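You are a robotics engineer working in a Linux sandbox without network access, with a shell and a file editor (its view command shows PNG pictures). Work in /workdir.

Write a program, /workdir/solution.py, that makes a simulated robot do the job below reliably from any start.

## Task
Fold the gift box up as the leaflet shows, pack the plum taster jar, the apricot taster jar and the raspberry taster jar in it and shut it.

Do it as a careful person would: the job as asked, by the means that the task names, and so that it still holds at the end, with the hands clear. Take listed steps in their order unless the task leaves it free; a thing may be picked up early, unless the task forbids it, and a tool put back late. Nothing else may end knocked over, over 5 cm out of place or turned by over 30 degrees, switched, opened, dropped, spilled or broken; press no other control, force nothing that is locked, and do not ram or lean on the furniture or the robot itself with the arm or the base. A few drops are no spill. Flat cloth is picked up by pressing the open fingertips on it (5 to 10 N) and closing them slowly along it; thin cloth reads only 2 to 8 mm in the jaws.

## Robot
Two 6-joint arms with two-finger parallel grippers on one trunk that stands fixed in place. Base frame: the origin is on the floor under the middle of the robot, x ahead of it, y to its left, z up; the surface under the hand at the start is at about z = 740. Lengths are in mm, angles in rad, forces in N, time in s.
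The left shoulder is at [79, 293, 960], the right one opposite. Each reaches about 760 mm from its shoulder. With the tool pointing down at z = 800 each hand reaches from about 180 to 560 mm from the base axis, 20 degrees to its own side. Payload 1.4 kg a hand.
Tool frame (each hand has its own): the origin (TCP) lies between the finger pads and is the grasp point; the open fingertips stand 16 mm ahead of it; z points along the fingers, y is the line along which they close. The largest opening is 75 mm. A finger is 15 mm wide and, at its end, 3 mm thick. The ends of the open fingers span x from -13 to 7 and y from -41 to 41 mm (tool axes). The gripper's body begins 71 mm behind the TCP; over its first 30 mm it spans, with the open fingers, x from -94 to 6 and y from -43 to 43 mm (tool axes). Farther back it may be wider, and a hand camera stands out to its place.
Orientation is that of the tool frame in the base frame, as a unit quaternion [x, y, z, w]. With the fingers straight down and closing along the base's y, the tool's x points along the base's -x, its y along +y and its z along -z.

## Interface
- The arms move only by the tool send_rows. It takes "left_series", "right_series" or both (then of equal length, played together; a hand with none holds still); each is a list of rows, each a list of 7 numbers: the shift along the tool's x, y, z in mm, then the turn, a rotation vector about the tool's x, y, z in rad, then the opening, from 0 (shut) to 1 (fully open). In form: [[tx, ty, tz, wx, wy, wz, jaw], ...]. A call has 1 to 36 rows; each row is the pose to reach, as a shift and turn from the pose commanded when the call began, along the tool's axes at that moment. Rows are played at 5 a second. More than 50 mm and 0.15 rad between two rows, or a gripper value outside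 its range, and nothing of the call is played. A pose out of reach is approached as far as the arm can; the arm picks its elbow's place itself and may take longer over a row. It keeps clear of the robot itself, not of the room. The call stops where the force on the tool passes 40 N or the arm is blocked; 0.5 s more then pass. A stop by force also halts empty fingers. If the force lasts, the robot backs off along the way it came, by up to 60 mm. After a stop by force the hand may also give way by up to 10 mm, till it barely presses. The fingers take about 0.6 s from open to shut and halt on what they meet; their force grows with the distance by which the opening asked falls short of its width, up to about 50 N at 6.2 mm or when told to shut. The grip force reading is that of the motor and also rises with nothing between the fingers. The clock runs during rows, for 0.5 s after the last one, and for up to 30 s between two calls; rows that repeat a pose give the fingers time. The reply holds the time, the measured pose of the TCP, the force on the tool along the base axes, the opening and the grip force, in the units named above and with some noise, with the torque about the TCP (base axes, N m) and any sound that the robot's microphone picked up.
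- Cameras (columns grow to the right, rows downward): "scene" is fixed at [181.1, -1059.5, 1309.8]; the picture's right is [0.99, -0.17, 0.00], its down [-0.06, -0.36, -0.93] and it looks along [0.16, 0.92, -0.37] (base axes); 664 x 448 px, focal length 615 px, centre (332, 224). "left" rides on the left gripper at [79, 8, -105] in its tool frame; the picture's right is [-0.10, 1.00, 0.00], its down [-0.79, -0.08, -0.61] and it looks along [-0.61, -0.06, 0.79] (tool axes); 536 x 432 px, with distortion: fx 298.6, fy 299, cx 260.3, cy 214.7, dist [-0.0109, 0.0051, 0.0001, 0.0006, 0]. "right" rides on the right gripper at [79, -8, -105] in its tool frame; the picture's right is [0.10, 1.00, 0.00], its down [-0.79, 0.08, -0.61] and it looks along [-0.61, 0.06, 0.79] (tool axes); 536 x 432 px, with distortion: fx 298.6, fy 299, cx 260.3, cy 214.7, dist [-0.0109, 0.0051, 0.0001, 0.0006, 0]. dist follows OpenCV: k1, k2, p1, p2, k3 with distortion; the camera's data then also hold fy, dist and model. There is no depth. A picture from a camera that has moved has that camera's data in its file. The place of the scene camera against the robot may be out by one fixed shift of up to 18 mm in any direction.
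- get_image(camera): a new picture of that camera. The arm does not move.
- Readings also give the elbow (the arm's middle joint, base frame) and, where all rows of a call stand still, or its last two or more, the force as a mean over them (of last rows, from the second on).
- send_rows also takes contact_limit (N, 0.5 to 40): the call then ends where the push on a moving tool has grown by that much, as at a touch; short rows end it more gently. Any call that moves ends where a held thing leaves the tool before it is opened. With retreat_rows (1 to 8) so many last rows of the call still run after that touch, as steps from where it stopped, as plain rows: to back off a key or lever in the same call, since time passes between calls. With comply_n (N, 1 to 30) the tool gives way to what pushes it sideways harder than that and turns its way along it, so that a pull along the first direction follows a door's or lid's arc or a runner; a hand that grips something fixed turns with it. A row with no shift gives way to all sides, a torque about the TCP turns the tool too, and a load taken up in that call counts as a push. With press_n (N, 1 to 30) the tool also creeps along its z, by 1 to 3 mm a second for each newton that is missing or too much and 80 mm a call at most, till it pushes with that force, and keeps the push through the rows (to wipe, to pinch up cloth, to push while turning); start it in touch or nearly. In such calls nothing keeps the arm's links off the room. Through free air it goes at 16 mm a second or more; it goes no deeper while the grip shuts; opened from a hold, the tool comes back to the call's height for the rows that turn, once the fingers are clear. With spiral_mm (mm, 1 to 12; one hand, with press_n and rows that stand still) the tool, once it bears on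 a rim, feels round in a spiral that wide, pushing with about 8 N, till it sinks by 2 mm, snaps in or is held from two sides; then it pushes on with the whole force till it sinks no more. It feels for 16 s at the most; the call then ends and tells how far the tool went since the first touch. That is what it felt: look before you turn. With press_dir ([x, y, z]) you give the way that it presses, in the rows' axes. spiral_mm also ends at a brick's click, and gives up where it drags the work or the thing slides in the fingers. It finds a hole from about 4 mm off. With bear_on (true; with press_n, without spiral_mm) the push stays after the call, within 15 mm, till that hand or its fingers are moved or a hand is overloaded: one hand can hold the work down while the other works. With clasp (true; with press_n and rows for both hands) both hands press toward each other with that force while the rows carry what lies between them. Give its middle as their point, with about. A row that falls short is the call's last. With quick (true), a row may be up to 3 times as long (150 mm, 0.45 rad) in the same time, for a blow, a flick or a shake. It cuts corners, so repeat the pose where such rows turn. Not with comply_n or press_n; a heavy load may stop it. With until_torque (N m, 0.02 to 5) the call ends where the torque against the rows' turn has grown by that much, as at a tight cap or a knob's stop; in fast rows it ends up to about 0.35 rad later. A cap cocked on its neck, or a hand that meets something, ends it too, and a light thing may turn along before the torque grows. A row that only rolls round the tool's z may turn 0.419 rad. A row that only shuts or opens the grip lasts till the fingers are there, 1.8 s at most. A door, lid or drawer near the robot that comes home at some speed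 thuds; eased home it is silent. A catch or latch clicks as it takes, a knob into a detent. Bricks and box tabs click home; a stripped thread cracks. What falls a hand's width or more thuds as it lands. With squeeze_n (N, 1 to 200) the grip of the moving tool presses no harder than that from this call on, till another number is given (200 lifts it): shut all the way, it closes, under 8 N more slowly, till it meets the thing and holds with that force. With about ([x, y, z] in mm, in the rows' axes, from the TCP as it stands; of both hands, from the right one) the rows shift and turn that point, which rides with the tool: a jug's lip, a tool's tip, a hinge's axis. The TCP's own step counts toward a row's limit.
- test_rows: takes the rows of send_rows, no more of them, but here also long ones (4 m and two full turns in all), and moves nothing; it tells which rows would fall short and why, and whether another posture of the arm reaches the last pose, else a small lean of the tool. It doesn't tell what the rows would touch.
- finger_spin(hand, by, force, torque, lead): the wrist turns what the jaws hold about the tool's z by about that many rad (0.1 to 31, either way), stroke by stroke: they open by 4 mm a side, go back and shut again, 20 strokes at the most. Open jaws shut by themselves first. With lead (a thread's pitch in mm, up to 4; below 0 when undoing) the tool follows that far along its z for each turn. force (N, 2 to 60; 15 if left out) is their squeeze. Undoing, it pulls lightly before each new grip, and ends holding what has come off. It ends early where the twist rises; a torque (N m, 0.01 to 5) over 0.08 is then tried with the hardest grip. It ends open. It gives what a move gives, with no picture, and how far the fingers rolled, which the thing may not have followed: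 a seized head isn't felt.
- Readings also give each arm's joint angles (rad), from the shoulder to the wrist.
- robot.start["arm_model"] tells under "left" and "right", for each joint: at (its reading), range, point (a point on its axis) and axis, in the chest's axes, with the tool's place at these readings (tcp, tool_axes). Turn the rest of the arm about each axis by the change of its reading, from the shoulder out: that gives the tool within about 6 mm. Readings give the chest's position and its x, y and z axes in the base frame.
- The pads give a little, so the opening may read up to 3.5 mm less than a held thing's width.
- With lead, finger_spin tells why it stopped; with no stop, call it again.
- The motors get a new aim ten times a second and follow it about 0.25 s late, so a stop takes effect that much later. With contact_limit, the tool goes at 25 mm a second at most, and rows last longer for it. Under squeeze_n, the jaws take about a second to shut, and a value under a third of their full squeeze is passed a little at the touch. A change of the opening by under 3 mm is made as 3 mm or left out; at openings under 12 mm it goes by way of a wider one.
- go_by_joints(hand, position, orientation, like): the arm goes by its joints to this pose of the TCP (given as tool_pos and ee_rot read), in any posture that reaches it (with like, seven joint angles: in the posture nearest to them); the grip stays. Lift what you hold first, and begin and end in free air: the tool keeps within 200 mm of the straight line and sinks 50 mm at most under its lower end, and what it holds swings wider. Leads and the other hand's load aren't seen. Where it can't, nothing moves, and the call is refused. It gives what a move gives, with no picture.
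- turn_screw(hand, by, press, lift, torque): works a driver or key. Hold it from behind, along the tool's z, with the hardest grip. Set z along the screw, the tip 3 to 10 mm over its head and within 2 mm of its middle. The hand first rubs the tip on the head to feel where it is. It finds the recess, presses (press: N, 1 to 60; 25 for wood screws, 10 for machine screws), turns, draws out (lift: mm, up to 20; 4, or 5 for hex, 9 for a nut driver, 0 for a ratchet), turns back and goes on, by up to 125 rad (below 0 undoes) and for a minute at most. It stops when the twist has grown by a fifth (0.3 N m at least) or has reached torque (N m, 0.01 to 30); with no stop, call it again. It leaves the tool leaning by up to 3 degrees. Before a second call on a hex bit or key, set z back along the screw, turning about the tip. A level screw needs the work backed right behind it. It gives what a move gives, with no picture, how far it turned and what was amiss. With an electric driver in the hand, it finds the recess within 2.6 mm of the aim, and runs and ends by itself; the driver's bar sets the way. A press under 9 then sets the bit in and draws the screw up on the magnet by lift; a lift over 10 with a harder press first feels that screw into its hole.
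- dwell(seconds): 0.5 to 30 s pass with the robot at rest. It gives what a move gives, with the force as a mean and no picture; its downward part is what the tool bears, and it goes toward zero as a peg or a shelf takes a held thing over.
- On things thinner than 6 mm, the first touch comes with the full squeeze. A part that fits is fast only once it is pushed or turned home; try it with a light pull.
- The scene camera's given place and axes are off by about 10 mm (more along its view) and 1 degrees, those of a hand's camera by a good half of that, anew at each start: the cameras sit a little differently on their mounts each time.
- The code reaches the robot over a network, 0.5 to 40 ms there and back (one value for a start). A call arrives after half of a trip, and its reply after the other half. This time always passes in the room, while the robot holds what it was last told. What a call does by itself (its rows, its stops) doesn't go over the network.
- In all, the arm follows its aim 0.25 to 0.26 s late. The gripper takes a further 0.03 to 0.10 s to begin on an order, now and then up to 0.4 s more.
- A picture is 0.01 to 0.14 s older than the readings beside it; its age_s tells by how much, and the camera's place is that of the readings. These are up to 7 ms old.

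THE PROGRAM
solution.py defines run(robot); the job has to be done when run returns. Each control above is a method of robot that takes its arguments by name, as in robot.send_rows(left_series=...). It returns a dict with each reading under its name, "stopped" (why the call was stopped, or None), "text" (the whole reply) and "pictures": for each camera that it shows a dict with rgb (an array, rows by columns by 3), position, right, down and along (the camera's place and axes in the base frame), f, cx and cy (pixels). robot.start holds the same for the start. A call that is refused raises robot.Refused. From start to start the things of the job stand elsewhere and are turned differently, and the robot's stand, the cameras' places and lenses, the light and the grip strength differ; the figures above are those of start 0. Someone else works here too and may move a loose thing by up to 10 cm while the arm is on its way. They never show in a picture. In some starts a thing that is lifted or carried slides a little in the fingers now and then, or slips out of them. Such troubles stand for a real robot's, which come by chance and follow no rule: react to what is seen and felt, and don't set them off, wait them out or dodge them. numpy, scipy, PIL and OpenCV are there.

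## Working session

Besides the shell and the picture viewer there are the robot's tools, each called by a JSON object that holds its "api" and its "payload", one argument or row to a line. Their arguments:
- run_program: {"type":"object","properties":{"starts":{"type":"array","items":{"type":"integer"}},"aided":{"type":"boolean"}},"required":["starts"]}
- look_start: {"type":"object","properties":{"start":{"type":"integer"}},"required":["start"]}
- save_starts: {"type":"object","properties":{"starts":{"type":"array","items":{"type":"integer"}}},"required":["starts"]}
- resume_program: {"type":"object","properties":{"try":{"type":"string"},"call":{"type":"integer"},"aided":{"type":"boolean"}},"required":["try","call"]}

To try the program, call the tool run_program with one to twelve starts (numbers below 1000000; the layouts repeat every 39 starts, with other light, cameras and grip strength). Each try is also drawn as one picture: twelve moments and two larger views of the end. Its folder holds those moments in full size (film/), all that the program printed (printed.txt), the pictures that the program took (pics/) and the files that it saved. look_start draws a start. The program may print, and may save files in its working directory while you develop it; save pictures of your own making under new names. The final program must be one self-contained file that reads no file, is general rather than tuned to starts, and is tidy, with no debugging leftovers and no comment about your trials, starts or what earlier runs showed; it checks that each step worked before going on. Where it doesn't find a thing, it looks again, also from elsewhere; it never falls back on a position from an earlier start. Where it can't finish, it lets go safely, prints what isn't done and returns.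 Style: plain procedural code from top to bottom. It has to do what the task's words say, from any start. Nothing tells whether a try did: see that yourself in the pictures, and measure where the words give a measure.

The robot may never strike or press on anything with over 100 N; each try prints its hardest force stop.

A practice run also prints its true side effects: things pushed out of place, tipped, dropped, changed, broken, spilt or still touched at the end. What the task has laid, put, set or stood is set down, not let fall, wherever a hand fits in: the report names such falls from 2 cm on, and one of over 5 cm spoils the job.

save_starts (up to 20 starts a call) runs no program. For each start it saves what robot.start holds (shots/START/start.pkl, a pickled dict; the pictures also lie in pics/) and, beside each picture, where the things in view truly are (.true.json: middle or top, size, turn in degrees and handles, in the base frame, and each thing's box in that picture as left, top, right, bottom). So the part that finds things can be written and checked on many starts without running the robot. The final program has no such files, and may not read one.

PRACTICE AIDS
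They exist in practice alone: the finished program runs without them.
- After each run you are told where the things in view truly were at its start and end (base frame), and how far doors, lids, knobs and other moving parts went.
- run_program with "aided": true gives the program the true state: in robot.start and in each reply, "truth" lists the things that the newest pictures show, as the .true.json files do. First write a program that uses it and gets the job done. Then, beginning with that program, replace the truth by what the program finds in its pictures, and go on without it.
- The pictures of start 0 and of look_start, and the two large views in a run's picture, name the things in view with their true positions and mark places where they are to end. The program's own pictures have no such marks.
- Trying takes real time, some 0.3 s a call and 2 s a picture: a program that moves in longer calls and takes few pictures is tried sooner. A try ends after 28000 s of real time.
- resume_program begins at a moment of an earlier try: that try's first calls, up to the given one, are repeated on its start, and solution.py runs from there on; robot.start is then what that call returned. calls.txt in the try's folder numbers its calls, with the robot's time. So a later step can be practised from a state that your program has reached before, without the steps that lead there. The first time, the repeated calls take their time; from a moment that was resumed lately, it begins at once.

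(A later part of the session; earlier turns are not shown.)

```bash
cd /workdir; ls; wc -l src/*
```

```text
__pycache__
bak
belief.sh
dev
dry.py
dry2.py
dry3.py
ident.pkl
lid.sh
m0.png
m12.png
m24.png
m36.png
mk
mk2
mkfinal.py
mont.py
pics
pr.sh
runs
shots
sm.py
solution.py
src
start0
state.sh
summ.py
t.png
   251 src/a_geom.py
   157 src/b_move.py
     1 src/bel.py
   438 src/c_see.py
     1 src/cheat.py
   170 src/d_fold.py
   193 src/d_prep.py
   119 src/dbg.py
   171 src/e_side.py
   266 src/f_lid.py
     2 src/on.py
     8 src/prim.py
     1 src/sta.py
     9 src/x1.py
    16 src/x10.py
     3 src/x11.py
    21 src/x12.py
    10 src/x13.py
     2 src/x14.py
     3 src/x15.py
     6 src/x16.py
    22 src/x2.py
     4 src/x3.py
    13 src/x4.py
    16 src/x5.py
    11 src/x6.py
     8 src/x7.py
    10 src/x8.py
     9 src/x9.py
  1941 total
```

```bash
cd /workdir; cat src/a_geom.py src/c_see.py
```

```text
import functools
import itertools
import re

import cv2
import numpy as np
from scipy.spatial.transform import Rotation

HANDS = ('left', 'right')
SIDE = {'left': 1, 'right': -1}
OTHER = {'left': 'right', 'right': 'left'}
TABLE = 740.0
JAR_HEIGHT = 37
S = {}


# ---------------------------------------------------------------- geometry

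def V(*a):
    return np.array(a, float)


def unit(v):
    return v / np.maximum(np.linalg.norm(v, axis=-1, keepdims=True), 1e-9)


def norm(v):
    return float(np.linalg.norm(v))


def sincos(degrees):
    return np.sin(np.radians(degrees)), np.cos(np.radians(degrees))


def wrap(degrees):
    return (degrees + 180) % 360 - 180


def rx(degrees):
    s, c = sincos(degrees)
    return V((1, 0, 0), (0, c, -s), (0, s, c))


def ry(degrees):
    s, c = sincos(degrees)
    return V((c, 0, s), (0, 1, 0), (-s, 0, c))


def rz(degrees):
    s, c = sincos(degrees)
    return V((c, -s, 0), (s, c, 0), (0, 0, 1))


def turn(vector):
    return cv2.Rodrigues(np.array(vector, float))[0]


def turn_vector(R):
    return Rotation.from_matrix(R).as_rotvec()


ZERO, UP, LEVEL = V(0, 0, 0), V(0, 0, 1), V(1, 1, 0)
DOWN = np.diag([-1., 1, -1])


def tool(yaw=0, lean_x=0, lean_y=0):
    """Fingers down, closing along y, turned by yaw; then leaned so that they point toward +x and +y."""
    return rx(lean_y) @ ry(-lean_x) @ rz(yaw) @ DOWN


# ---------------------------------------------------------------- the arms

Q_MIN = V(-2.5, -1.53, 0.55, -1.535, -1.535, -2.059)
Q_MAX = V(2.5, 2.05, 3.054, 1.535, 1.535, 2.059)
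STIFFNESS = V(72, 72, 72, 9.6, 9.7, 10)
FRICTION_LAG = V(4, 10, 8, 4, 5, 5) / 1000


def shoulder(hand):
    return V(60, 300 * SIDE[hand], 960)


def chain(hand, q):
    """Tool position and axes, and the joints' places and axes."""
    a = np.degrees(q)
    R1 = rz(a[0])
    R2 = R1 @ ry(a[1])
    R3 = R2 @ ry(a[2] - 90)
    R4 = R3 @ ry(a[3] - 90)
    R5 = R4 @ rx(a[4])
    R6 = R5 @ rz(a[5])
    places = np.cumsum([shoulder(hand), R1 @ [20, 0, 0], R2 @ [0, 0, 264], R3 @ [245, 0, 60],
                        R4 @ [0, 0, -74], ZERO], axis=0)
    axes = V(R1[:, 2], R1[:, 1], R1[:, 1], R1[:, 1], R4[:, 0], R5[:, 2])
    return places[-1] + R6 @ [-44, 0, -166.3], R6 @ DOWN, places, axes


def jacobian(hand, q, point):
    places, axes = chain(hand, q)[2:]
    return np.cross(axes, point - places).T


def joints_for(hand, p, R):
    """Joint angles for a tool pose; a pose too far away gives the stretched arm."""
    w = p + R @ [-44, 0, -166.3] - shoulder(hand)
    q1 = np.arctan2(w[1], w[0])
    M = rz(-np.degrees(q1)) @ R @ DOWN
    pitch = np.arctan2(M[0, 2], M[2, 2])
    u, v = np.hypot(w[0], w[1]) - 20 + 74 * np.sin(pitch), w[2] + 74 * np.cos(pitch)
    fore = np.hypot(245, 60)
    bend = np.arccos(np.clip((u * u + v * v - 264 ** 2 - fore ** 2) / (2 * 264 * fore), -1, 1))
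    q2 = np.arctan2(u, v) - np.arctan2(fore * np.sin(bend), 264 + fore * np.cos(bend))
    q3 = bend + np.arctan2(60, 245)
    return V(q1, q2, q3, pitch + np.pi - q2 - q3, -np.arcsin(np.clip(M[1, 2], -1, 1)), np.arctan2(M[1, 0], M[1, 1]))


def within_range(q):
    """The nearest joint angles that the arm can take: a stretched arm falls short without sinking."""
    return np.clip(q + max(0, Q_MIN[2] - q[2]) * V(0, -.49, 1, -.51, 0, 0), Q_MIN, Q_MAX)


def read_pose(hand):
    reply = S['reply']
    return V(*reply[hand + '_tool_pos']), Rotation.from_quat(reply[hand + '_ee_rot']).as_matrix()


def opening(hand):
    return S['reply'][hand + '_opening']


# ---------------------------------------------------------------- the blank

def mirrored(half):
    return half + [(-x, y) for x, y in half[::-1]]


def make_panels():
    """name: (parent, a point of its crease, the way it extends from there, outline on the flat blank)."""
    notch = [(10.2 * np.cos(a), -108.7 + 10.2 * np.sin(a)) for a in np.radians([75, 45, 20, 0])]
    tuck = [(83.8, 213.7), (83.2, 243), (81.3, 250), (76.5, 257.5), (70, 262), (62, 264)]
    ear = [(94.9, 57.5), (141.5, 57.5), (145.3, 61.3), (145.3, 91.3), (121, 105.5), (94.9, 107.5)]
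    wing = [(87.1, 112), (95, 113.3), (102, 116.5), (110, 122.3), (117, 129.5), (126, 142), (133.5, 155.5),
            (133.5, 191.8), (87.1, 208)]
    panels = {'base': (None, (0, 0), (0, 0), mirrored([(98.3, -54), (98.3, 54)])),
              'front': ('base', (0, -54), (0, -1), mirrored(notch + [(94.9, -108.7), (94.9, -54)])),
              'back': ('base', (0, 54), (0, 1), mirrored([(94.9, 54), (94.9, 109)])),
              'lid': ('back', (0, 109), (0, 1), mirrored([(87.1, 109), (87.1, 213.7)])),
              'tuck': ('lid', (0, 213.7), (0, 1), mirrored(tuck))}
    for s, side in ((-1, 'left '), (1, 'right ')):
        for name, parent, crease, outline in [
                ('front ear', 'front', 94.9, [(x, -y) for x, y in ear[::-1]]),
                ('back ear', 'back', 94.9, ear),
                ('wing', 'lid', 87.1, wing),
                ('outer', 'base', 98.3, [(98.3, -55.3), (153.3, -55.3), (153.3, 55.3), (98.3, 55.3)]),
                ('top', side + 'outer', 153.3, [(153.3, -52), (160.1, -52), (160.1, 52), (153.3, 52)]),
                ('inner', side + 'top', 160.1, [(160.1, -52), (213.2, -48.8), (213.2, 48.8), (160.1, 52)])]:
            panels[side + name] = (parent, (s * crease, 0), (s, 0), [(s * x, y) for x, y in outline[::s]])
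    return panels


def along(points, step):
    """Evenly spaced points on a polyline, with their tangents."""
    P, T = [], []
        n = max(1, round(norm(b - a) / step))
        P += [a + (b - a) * (i + .5) / n for i in range(n)]
        T += [unit(b - a)] * n
    return np.array(P), np.array(T)


PANELS = make_panels()
CREASES = list(PANELS)[1:]
OUTLINES = {name: V(*[(x, y, 0) for x, y in panel[3] + panel[3][:1]]) for name, panel in PANELS.items()}
HUB = V(0, 50, 0)
RIMS = {name: along(outline, 5) for name, outline in OUTLINES.items()}


def folded(angles):
    """Turn and shift of every panel, from the flat blank to the box with these crease angles."""
    frames = {'base': (np.eye(3), ZERO)}
    for name, angle in zip(CREASES, np.radians(angles)):
        parent, (x, y), (dx, dy), _ = PANELS[name]
        R, t = frames[parent]
        M, pivot = turn((dy * angle, -dx * angle, 0)), V(x, y, 1.5)
        frames[name] = (R @ M, t + R @ (pivot - M @ pivot))
    return frames


# ---------------------------------------------------------------- what is believed
# One Gaussian belief holds the box's pose (x, y, yaw), its crease angles, the error of the scene camera's
# pose and, for each arm, its joint offsets, the error of its mount, of its camera's aim and the joints' play.

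BOX = np.arange(3)
FOLD = {name: 3 + i for i, name in enumerate(CREASES)}
FOLDS = np.arange(3, 19)
ERRORS = {'scene': np.arange(19, 25), 'left': np.arange(25, 46), 'right': np.arange(46, 67)}
PLAY = V(5, 2, 2, 2, 3, 2) / 1000


def first_belief():
    root = np.zeros((67, 67))
    root[BOX, BOX] = 20, 20, 4
    root[FOLDS, FOLDS] = .3
    root[ERRORS['scene'], ERRORS['scene']] = [12] * 3 + [.015] * 3
    for hand in HANDS:
        e, home = ERRORS[hand], V(330, 200 * SIDE[hand], 900)
        root[e, e] = np.r_[.012, .015, .015, .045, .045, .045, [6] * 3, [.008] * 3, [.012] * 3, PLAY]
        root[np.ix_(e[6:9], e[:6])] = -jacobian(hand, joints_for(hand, home, DOWN), home) @ root[np.ix_(e[:6], e[:6])]
    S['x'], S['cov'] = np.zeros(67), root @ root.T


def loosen(index, spread, value=None):
    """Widens the belief about these values; with a value it forgets the old ones."""
    if value is not None:
        S['x'][index] = value
        S['cov'][index, :] = 0
        S['cov'][:, index] = 0
    S['cov'][index, index] += np.square(spread)


def true_pose(hand, q, x):
    e = x[ERRORS[hand]]
    p, R = chain(hand, q + e[:6] + e[15:])[:2]
    M = turn(e[9:12])
    return shoulder(hand) + e[6:9] + M @ (p - shoulder(hand)), M @ R


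def joints_to_read(hand, p, R):
    e = S['x'][ERRORS[hand]]
    M = turn(e[9:12]).T
    return joints_for(hand, shoulder(hand) + M @ (p - shoulder(hand) - e[6:9]), M @ R) - e[:6] - e[15:]


def hand_pose(hand):
    return true_pose(hand, joints_for(hand, *read_pose(hand)), S['x'])


def fold(name):
    return S['x'][FOLD[name]]


def box_axes():
    return rz(S['x'][2])


def on_box(x, y, z):
    return V(S['x'][0], S['x'][1], TABLE) + box_axes() @ V(x, y, z)


def in_box(point):
    return (point - on_box(0, 0, 0)) @ box_axes()


# ---------------------------------------------------------------- seeing

def lens(picture):
    return dict(C=V(*picture['position']), R=V(picture['right'], picture['down'], picture['along']).T,
                f=V(picture['f'], picture.get('fy', picture['f'])), c=V(picture['cx'], picture['cy']),
                d=V(*picture.get('dist', np.zeros(5))))


def project(cam, P):
    q = (P - cam['C']) @ cam['R']
    x, y = q[..., 0] / np.maximum(q[..., 2], 5), q[..., 1] / np.maximum(q[..., 2], 5)
    k1, k2, p1, p2, k3 = cam['d']
    r = np.minimum(x * x + y * y, 3)
    g = 1 + r * (k1 + r * (k2 + r * k3))
    u = np.stack([x * g + 2 * p1 * x * y + p2 * (r + 2 * x * x), y * g + p1 * (r + 2 * y * y) + 2 * p2 * x * y], -1)
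    return np.clip(u * cam['f'] + cam['c'], -4000, 4000)


def sample(image, u, outside=0):
    w = u.reshape(-1, u.shape[-2], 2).astype(np.float32)
    out = cv2.remap(image, w[..., 0], w[..., 1], cv2.INTER_LINEAR, borderMode=cv2.BORDER_CONSTANT, borderValue=outside)
    return out.reshape(u.shape[:-1] + image.shape[2:])


def normals(cam, P, T):
    u = project(cam, P)
    t = unit(project(cam, P + T) - u)
    return u, np.stack([t[:, 1], -t[:, 0]], 1)


def find_steps(level, inside, outside, u, n, reach):
    """Along each normal, the offset at which a run of `inside` pixels turns into one of `outside` pixels."""
    s = np.arange(-reach - 4, reach + 4.1, .5)
    L, A, B = (sample(image, u[:, None] + n[:, None] * s[:, None]) for image in (level, inside, outside))
    k, rows = np.arange(8, len(s) - 8), np.arange(len(u))
    fits = (A[:, k - 4] + A[:, k - 6] + A[:, k - 8]) * (B[:, k + 4] + B[:, k + 6] + B[:, k + 8]) > 4.5
    score = fits * np.maximum(L[:, k - 2] - L[:, k + 2], 0) * (1 - .4 * np.abs(s[k]) / reach)
    near = k[score.argmax(1)][:, None] + np.arange(-4, 5)
    w = np.maximum(L[rows[:, None], near - 1] - L[rows[:, None], near + 1], 0) ** 2 + 1e-9
    return (w * s[near]).sum(1) / w.sum(1), score.max(1) > 0


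def solve(residual, x, prior, cov, free, scale):
    """A robust Gauss-Newton step on the free values of x; gives x, its covariance and the residuals."""
    r0 = residual(x)
    J = np.zeros((len(r0), len(x)))
    for i in free:
        J[:, i] = (residual(x + 1e-5 * (np.arange(len(x)) == i)) - r0) / 1e-5
    root = np.linalg.cholesky(cov)
    A, r, r0 = J @ root, r0, r0 + J @ (prior - x)
    for _ in range(4):
        w = 1 / (scale ** 2 + r * r)
        inverse = np.linalg.inv(A.T @ (A * w[:, None]) + np.eye(len(x)))
        u = -inverse @ (A.T @ (w * r0))
        r = r0 + A @ u
    return prior + root @ u, root @ inverse @ root.T, r


def finger_outline(gap):
    g, P, T = gap / 2, [], []
    back = V((2, g + 27.5, -50), (2, g + 19.1, -30), (2, g + 10, -9.5), (2, g + 7.7, 2), (2, g + 5.6, 13))
    end = V((3.3, g + 3.4, 16.6), (3.3, g + 1, 16.6))
    pad = V((1, g, 13.6), (-6.2, g, 12.7), (-16.7, g, .9), (-21.4, g, -5.3), (-31.7, g, -20.5))
    for line, step in ((back, 3), (end, .4), (pad, 2.5)):
        p, t = along(line, step)
        P += [p, p * [1, -1, 1]]
        T += [-t, t * [1, -1, 1]]
    return np.vstack(P), np.vstack(T)


def fit_mount(picture, p, R, gap):
    """A hand camera's place in the tool frame: as given, and as the outline of the open fingers shows it."""
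    cam = lens(picture)
    cam.update(C=(cam['C'] - p) @ R, R=R.T @ cam['R'])

    def moved(v):
        return dict(cam, C=cam['C'] + v[:3], R=turn(v[3:]) @ cam['R'])

    light = cv2.GaussianBlur(picture['rgb'].max(2).astype(np.float32), (0, 0), .8)
    P, T = finger_outline(gap)
    n = normals(cam, P, T)[1][::3]
    shifts = np.stack(np.meshgrid(*[np.arange(-21, 22, 1.5)] * 3), -1).reshape(-1, 1, 3)
    u = project(cam, P[::3] - shifts)
    contrast = sample(np.log(light + 5), u + 4 * n, 0) - sample(np.log(light + 5), u - 4 * n, 9)
    v = np.r_[shifts[np.clip(contrast, -.3, .6).mean(1).argmax(), 0], 0, 0, 0]
    u, n = normals(moved(v), P, T)
    limit = np.sqrt(np.median(sample(light, u[None] + 5 * n)) * np.median(sample(light, u[None] - 5 * n)))
    dark = (light < limit).astype(np.float32)
    for reach in (6, 3, 2):
        u, n = normals(moved(v), P, T)
        s, good = find_steps(-light, dark, 1 - dark, u, n, reach)
        seen = u + n * s[:, None]
        v = solve(lambda w: ((project(moved(w), P) - seen) * n).sum(1)[good], v, np.zeros(6),
                  np.diag([900] * 3 + [4e-5] * 3), range(6), reach / 2)[0]
    return cam, moved(v)


def colours(rgb):
    """Which pixels are card and which table, judged against the table's green in this picture."""
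    image = cv2.GaussianBlur(rgb.astype(np.float32), (0, 0), 1.) + 3
    a, b = np.log(image[..., 0] / image[..., 1]), np.log(image[..., 2] / image[..., 1])
    lit = image[..., 1] > 28
    green, brown = lit & (a - .35 * b < .045) & (a + b < -.15), lit & (a - .35 * b > .25)
    if green.mean() > .03:
        a0, b0 = np.median(a[green]), np.median(b[green])
    elif brown.any():
        a0, b0 = np.median(a[brown]) - .36, np.median(b[brown]) + .19
    else:
        a0, b0 = -.12, -.24
    a, b = a - a0, b - b0
    table = lit & (a < .12) & (a > -.15) & (np.abs(b) < .14) & (a + b < .17)
    card = lit & (a > .24) & (a < .62) & (b < -.08) & (b > -.5)
    return dict(level=image[..., 0] - image[..., 1] * np.exp(a0 + .18), card=card.astype(np.float32),
                table=table.astype(np.float32), jam=cv2.blur(np.float32(a + np.maximum(b, 0) > .42), (5, 5)))


def snap(camera):
    """A new picture, with its colours and what is needed to place its camera."""
    return view_of(camera, S['robot'].get_image(camera=camera)['pictures'][camera])


def view_of(camera, picture):
    view = dict(colours(picture['rgb']), camera=camera, rgb=picture['rgb'], lens=lens(picture))
    if camera in HANDS:
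        given, fitted = S['mount'][camera]
        R = view['lens']['R'] @ given['R'].T
        view.update(q=joints_for(camera, view['lens']['C'] - R @ given['C'], R), lens=fitted)
    return view


def camera_of(view, x):
    """The view's camera in the base frame, as the values x have it."""
    cam, e = view['lens'], x[ERRORS[view['camera']]]
    if view['camera'] == 'scene':
        return dict(cam, C=cam['C'] + e[:3], R=turn(e[3:]) @ cam['R'])
    p, R = true_pose(view['camera'], view['q'], x)
    M = R @ turn(e[12:15])
    return dict(cam, C=p + R @ TIP + M @ (cam['C'] - TIP), R=M @ cam['R'])


def camera_on_box(view, x):
    cam, axes = camera_of(view, x), rz(x[2])
    return dict(cam, C=(cam['C'] - V(x[0], x[1], TABLE)) @ axes, R=axes.T @ cam['R'])


def card_mask(cam, frames, shape):
    """Where the box covers a picture of twice the size."""
    mask = np.zeros((shape[0] * 2, shape[1] * 2), np.uint8)
    for name, (R, t) in frames.items():
        a, b = (np.round(project(cam, (OUTLINES[name] + z * UP) @ R.T + t) * 8 + 2).astype(np.int32) for z in (0, 3))
        for polygon in [a, b] + [np.array([a[i], a[i + 1], b[i + 1], b[i]]) for i in range(len(a) - 1)]:
            cv2.fillPoly(mask, [polygon], 1, shift=2)
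    return mask


def silhouette(cam, angles, shape):
    """The rims' points on the box's silhouette: place on the blank, pixel, outward normal and panel."""
    frames = folded(angles)
    mask, out = card_mask(cam, frames, shape), []
    for i, (name, (R, t)) in enumerate(frames.items()):
        P, T = RIMS[name]
        u, n = normals(cam, P @ R.T + t, T @ R.T)
        n *= np.sign(((project(cam, (P + np.cross(T, UP)) @ R.T + t) - u) * n).sum(1))[:, None]
        top = project(cam, (P + 3 * UP) @ R.T + t)
        upper = ((top - u) * n).sum(1) > 0
        P, u = P + np.outer(upper, 3 * UP), np.where(upper[:, None], top, u)
        covered = sample(mask, np.array([u + 2 * n, u + 4 * n]) * 2 + .5, 1).any(0)
        ahead = (P @ R.T + t - cam['C']) @ cam['R'][:, 2] > 25
        out.append(np.c_[P, u, n, np.full(len(P), i)][ahead & ~covered])
    out = np.vstack(out)
    return out[:, :3], out[:, 3:5], out[:, 5:7], out[:, 7].astype(int)


def rim_errors(view, x, P, owner, seen, n):
    R, t = (np.array(part)[owner] for part in zip(*folded(x[FOLDS]).values()))
    return ((project(camera_on_box(view, x), np.einsum('nij,nj->ni', R, P) + t) - seen) * n).sum(1)


def fit_box(views, x, reaches):
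    """Moves the belief, beginning at x, till the box's silhouette lies on the card's edges; counts the points that do."""
    free = np.concatenate([BOX, FOLDS] + [ERRORS[view['camera']] for view in views])
    for view in views:
        if view['camera'] in HANDS:
            loosen(ERRORS[view['camera']][15:], PLAY, 0)
    for reach in reaches:
        edges = []
        for view in views:
            P, u, n, owner = silhouette(camera_on_box(view, x), x[FOLDS], view['card'].shape)
            if len(P):
                s, good = find_steps(view['level'], view['card'], view['table'], u, n, reach)
                edges.append((view, P[good], owner[good], (u + n * s[:, None])[good], n[good]))
        if sum(len(edge[1]) for edge in edges) < 15:
            return 0
        x, cov, r = solve(lambda y: np.concatenate([rim_errors(view, y, *edge) for view, *edge in edges]),
                          x, S['x'], S['cov'], free, max(reach / 3, 1.5))
    S['x'], S['cov'] = x, cov
    return int((np.abs(r) < 1.5).sum())


def evidence(view):
    """At half size, what each pixel costs if the box covers it: table speaks against it, card over the table for it."""
    cam = camera_of(view, S['x'])
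    v, u = np.mgrid[:view['card'].shape[0]:2, :view['card'].shape[1]:2]
    rays = np.dstack([(np.dstack([u, v]) - cam['c']) / cam['f'], np.ones(u.shape)]) @ cam['R'].T
    hit = cam['C'] + rays * ((TABLE - cam['C'][2]) / np.minimum(rays[..., 2:], -1e-3))
    over_table = (hit[..., 0] > S['near']) & (hit[..., 0] < S['far']) & (np.abs(hit[..., 1]) < 750)
    return cam, 1.5 * view['table'][::2, ::2] - view['card'][::2, ::2] * over_table


def misfit(proofs, x):
    panels = [(OUTLINES[name] + 1.5 * UP) @ R.T + t for name, (R, t) in folded(x[FOLDS]).items()]
    corners, ends = np.vstack(panels) @ rz(x[2]).T + V(x[0], x[1], TABLE), np.cumsum([len(panel) for panel in panels])
    cost = 0
    for cam, price in proofs:
        mask = np.zeros(price.shape, np.uint8)
        for polygon in np.split(np.round(project(cam, corners) * 2).astype(np.int32), ends[:-1]):
            cv2.fillPoly(mask, [polygon], 1, shift=2)
        cost += price[mask > 0].sum()
    return cost


def match_pose(proofs, x, step):
    """Shifts and turns the box in ever smaller steps to where it covers card and no table."""
    best = misfit(proofs, x)
    while step > 1.5:
        trials = [x + sign * size * (np.arange(len(x)) == i) for i, size in enumerate((step, step, step / 2.5)) for sign in (-1, 1)]
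        costs = [misfit(proofs, trial) for trial in trials]
        if min(costs) < best:
            x, best = trials[np.argmin(costs)], min(costs)
        else:
            step /= 2
    return x


def match_fold(proofs, x, name):
    """Tries all angles of a crease; where the pictures do not tell, it stays near the believed one."""
    changes = np.arange(-120, 121, 4)
    changes = changes[(fold(name) + changes > -25) & (fold(name) + changes < 135)]
    trials = [np.where(np.arange(len(x)) == FOLD[name], fold(name) + change, x) for change in changes]
    return trials[np.argmin([misfit(proofs, trial) for trial in trials] + 6 * np.sqrt(np.abs(changes)))]


def calibrate_by(view):
    """Learns from one view of the flat blank, whose camera may still be far off."""
    return fit_box([view], match_pose([evidence(view)], S['x'], 16), (20, 12, 6, 3, 2))


def find_blank(views):
    proofs = [evidence(view) for view in views]
    starts = [np.r_[V(400, 0) - (rz(yaw) @ HUB)[:2], yaw, S['x'][3:]] for yaw in range(0, 360, 30)]
    best = min((match_pose(proofs, x, 48) for x in starts), key=lambda x: misfit(proofs, x))
    loosen(BOX, V(25, 25, 5), best[BOX])
    return sum(calibrate_by(view) for view in views)


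def find_box(views, expected):
    """Finds the box's pose and all its angles; `expected` has the angles that the last step should have left."""
    for name, angle in expected.items():
        S['x'][FOLD[name]] = angle
    proofs, x = [evidence(view) for view in views], S['x']
    for step in (24, 4):
        x = match_pose(proofs, x, step)
        for name in expected:
            x = match_fold(proofs, x, name)
    loosen(BOX, V(6, 6, 3), x[BOX])
    for name, i in FOLD.items():
        loosen(i, 7 if name in expected else 3 if abs(x[i]) > 4 and name not in S['latched'] else .7, S['latched'].get(name, x[i]))
    return fit_box(views, S['x'], (10, 6, 3, 2))


def grid(centre, half, step):
    x, y = np.mgrid[-half[0]:half[0] + 1:step, -half[1]:half[1] + 1:step]
    return np.dstack([x + centre[0], y + centre[1], np.full(x.shape, TABLE)])


ROOM = grid((500, 0), (400, 700), 5)


def cell(points):
    index = np.round((points[..., :2] - ROOM[0, 0, :2]) / 5).astype(int)
    return np.clip(index[..., 0], 0, ROOM.shape[0] - 1), np.clip(index[..., 1], 0, ROOM.shape[1] - 1)


def map_table(views, blank=True):
    """Finds the table's near edge and how far each place of it lies from what stands at its back."""
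    free = np.uint8(sum(sample(view['table'], project(camera_of(view, S['x']), ROOM)) for view in views) > .5)
    free = cv2.morphologyEx(free, cv2.MORPH_OPEN, np.ones((3, 3)))
    S['near'], S['far'] = ROOM[np.argmax(free.mean(1) > .12), 0, 0], 700
    if blank:
        for outline in OUTLINES.values():
            cv2.fillPoly(free, [np.int32(cell(V(*[on_box(*point) for point in outline]))).T[:, ::-1].copy()], 1)
        free = cv2.morphologyEx(free, cv2.MORPH_CLOSE, np.ones((15, 15)))
        S['free'], blocked = free, (free == 0) & (ROOM[..., 0] > 480) & (np.abs(ROOM[..., 1]) < 300)
        blocked[-1] = True
        S['room'], S['far'] = 5 * cv2.distanceTransform(np.uint8(~blocked), cv2.DIST_L2, 5), ROOM[blocked][:, 0].min()


def jar_scores(views, places):
    """How well a jar fits at each place of a grid: neither table nor box where it would stand, and these all round it."""
    step = places[1, 0, 0] - places[0, 0, 0]
    r = np.linalg.norm(grid((0, 0), (30, 30), step)[..., :2], axis=2)
    disc, ring, score = np.float32(r < 21 - step / 2), np.float32((r > 22 + step / 2) & (r <= 30)), 0
    for view in views:
        box = card_mask(camera_on_box(view, S['x']), folded(S['x'][FOLDS]), view['card'].shape)[::2, ::2]
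        ground = np.maximum(view['table'], view['card'] * cv2.dilate(box, np.ones((7, 7))))
        cuts = [project(camera_of(view, S['x']), places + z * UP) for z in (2, 19, 36)]
        thing, jam, bare, around = (cv2.filter2D(sum(sample(image, u) for u in cuts) / 3, -1, shape / shape.sum()) for image, shape
                                    in ((1 - ground, disc), (view['jam'] * (1 - ground), disc), (ground, disc), (ground, ring)))
        score = score + thing * around * np.minimum(3 * jam, 1) - bare / 2
    return score


def peaks(score, places, least, apart):
    """Up to three places that score more than `least` and lie so far apart, the best first."""
    found = []
    while score.max() > least and len(found) < 3:
        found.append(places.reshape(-1, 3)[score.argmax()])
        score = score * (np.linalg.norm(places - found[-1], axis=2) > apart)
    return found


def find_jars(rounds, least):
    """The places where jars seem to stand in any of these rounds of views; those that a close look found vacant count less."""
    weight = (np.abs(in_box(ROOM)) > V(120, 76, 1)).any(2) & (ROOM[..., 0] > S['near'] + 10) & (S['room'] > 15)
    for place in S['vacant']:
        weight = weight * np.where(np.linalg.norm(ROOM - place, axis=2) < 90, .6, 1)
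    return peaks(np.max([jar_scores(views, ROOM) for views in rounds], axis=0) * weight, ROOM, least, 60)


def cap_scores(view, places):
    """How well the checked cap of an upright jar fits over each place of a millimetre grid."""
    blue = sample(view['rgb'][..., 2].astype(np.float32), project(camera_of(view, S['x']), places + JAR_HEIGHT * UP))
    xx, xy, yy = (cv2.Sobel(cv2.GaussianBlur(np.log(blue + 15), (0, 0), 1.1), -1, i, 2 - i) for i in (2, 1, 0))
    white_spots = np.clip(-(xx + yy) / 2 - np.hypot((xx - yy) / 2, xy), 0, .4) / .4
    r = np.linalg.norm(grid((0, 0), (25, 25), 1)[..., :2], axis=2)
    disc, ring = np.float32(r < 20), np.float32((r > 20) & (r < 25))
    return cv2.filter2D(white_spots, -1, disc / disc.sum() - .3 * ring / ring.sum())


def find_jar_near(view, place):
    places = grid(place, (150, 150), 1)
    jars = peaks(cap_scores(view, places) * (S['room'][cell(places)] > 15), places, .06, 40)
    return min(jars, key=lambda jar: norm(jar - place), default=None)


def jars_in_box(views):
    """The places, in the box's frame, of the jars that the hands' cameras see standing in it."""
    places = grid((0, 0), (95, 60), 1) * LEVEL
    score = np.mean([cap_scores(view, on_box(0, 0, 3) + places @ box_axes().T) for view in views if view['camera'] in HANDS], axis=0)
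    return peaks(score * (np.abs(places) < V(72, 36, 1)).all(2), places, .045, 38)


def viewpoint(hand, number):
    """Poses from which a hand's camera sees the box; the other hand can be at its own of the same number."""
    ahead, out, z, yaw, lean = ((-72, 180, 215, -66, 13), (-120, 150, 190, -35, 10), (0, 190, 190, -90, 8))[number % 3]
    centre = V(np.clip(S['x'][0], 370, 430), np.clip(S['x'][1], -60, 60), TABLE)
    return to(centre + V(ahead, out * SIDE[hand], z), rz(yaw * SIDE[hand]) @ tool(0, lean), 75, ZERO, TIP, v=45)


def pictures_from(waypoints):
    move({hand: [waypoints[hand], to()] for hand in HANDS})
    return [snap(camera) for camera in ('scene', *HANDS)]


def go_to_rest():
    """After a stop the commanded poses are known only roughly; going by the joints sets them anew."""
    move({hand: [rest(hand)] for hand in HANDS})
    for hand in HANDS if S['adrift'] else ():
        swing(hand, rest(hand)['P'], DOWN)
    S['adrift'] = False


def survey(expected={}):
    """Looks at the box with all three cameras, from other places if it does not show well."""
    belief = S['x'], S['cov']
    for number in range(3):
        S['x'], S['cov'] = map(np.copy, belief)
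        S['views'] = pictures_from({hand: viewpoint(hand, number) for hand in HANDS})
        if find_box(S['views'], expected) > 200:
            return go_to_rest()
    raise Lost


def attempt(action, *args, expect={}):
    """Does one thing to the box, withdraws if that is halted, and looks at the outcome; tells whether it ran to its end."""
    halted = False
    try:
        action(*args)
    except Halted:
        halted = True
        withdraw()
    survey(expect() if callable(expect) else expect)
    return not halted


def pictures_of_table(number):
    pitch, yaw, out = ((25, 0, 330), (-4, 0, 330), (12, 25, 320), (8, -20, 300))[number]
    return pictures_from({hand: to(V(290 + pitch, out * SIDE[hand], 940 + pitch), rz(yaw * SIDE[hand]) @ tool(0, pitch), 75, ZERO, TIP, v=45)
                          for hand in HANDS})


def jars_on_table(count):
    """The likeliest places of so many jars; it looks from elsewhere as long as one of them is in doubt."""
    rounds = []
    for number in range(4):
        rounds.append(pictures_of_table(number))
        if len(find_jars(rounds, .48)) >= count:
            break
    return find_jars(rounds, .27)[:count]


def find_everything():
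    """Finds the blank and the free table, and learns the cameras' and the arms' errors on the way."""
    views = [view_of(camera, S['robot'].start['pictures'][camera]) for camera in ('scene', *HANDS)]
    for hand in HANDS:
        swing(hand, rest(hand)['P'], DOWN)
    for number in range(3):
        views += pictures_of_table(number)
        map_table(views, False)
        if find_blank(views[-6:]) > 300:
            views += pictures_from({hand: viewpoint(hand, 0) for hand in HANDS})
            found = find_box(views[-3:], {}) > 100
            map_table(views)
            return found
    return False


def calibrate():
    """Each hand looks at the flat blank in several postures, which tells the errors of its joints."""
    for hand in HANDS:
        s, hub = SIDE[hand], on_box(*HUB)
        for offset, R in [(V(-20, s * 90, 170), tool(0, 10, 0)), (V(20, s * 30, 110), tool(-s * 90, 15, -s * 25)),
                          (V(-40, s * 130, 100), tool(s * 15, 0, s * 15)), (V(30, s * 20, 70), tool(-s * 30, 30, 0))]:
            move({hand: [to(hub + offset, R, v=45), to()]})
            calibrate_by(snap(hand))
        move({hand: [to(hub + V(0, s * 100, 190), tool(0, 20), v=45), rest(hand)]})
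```

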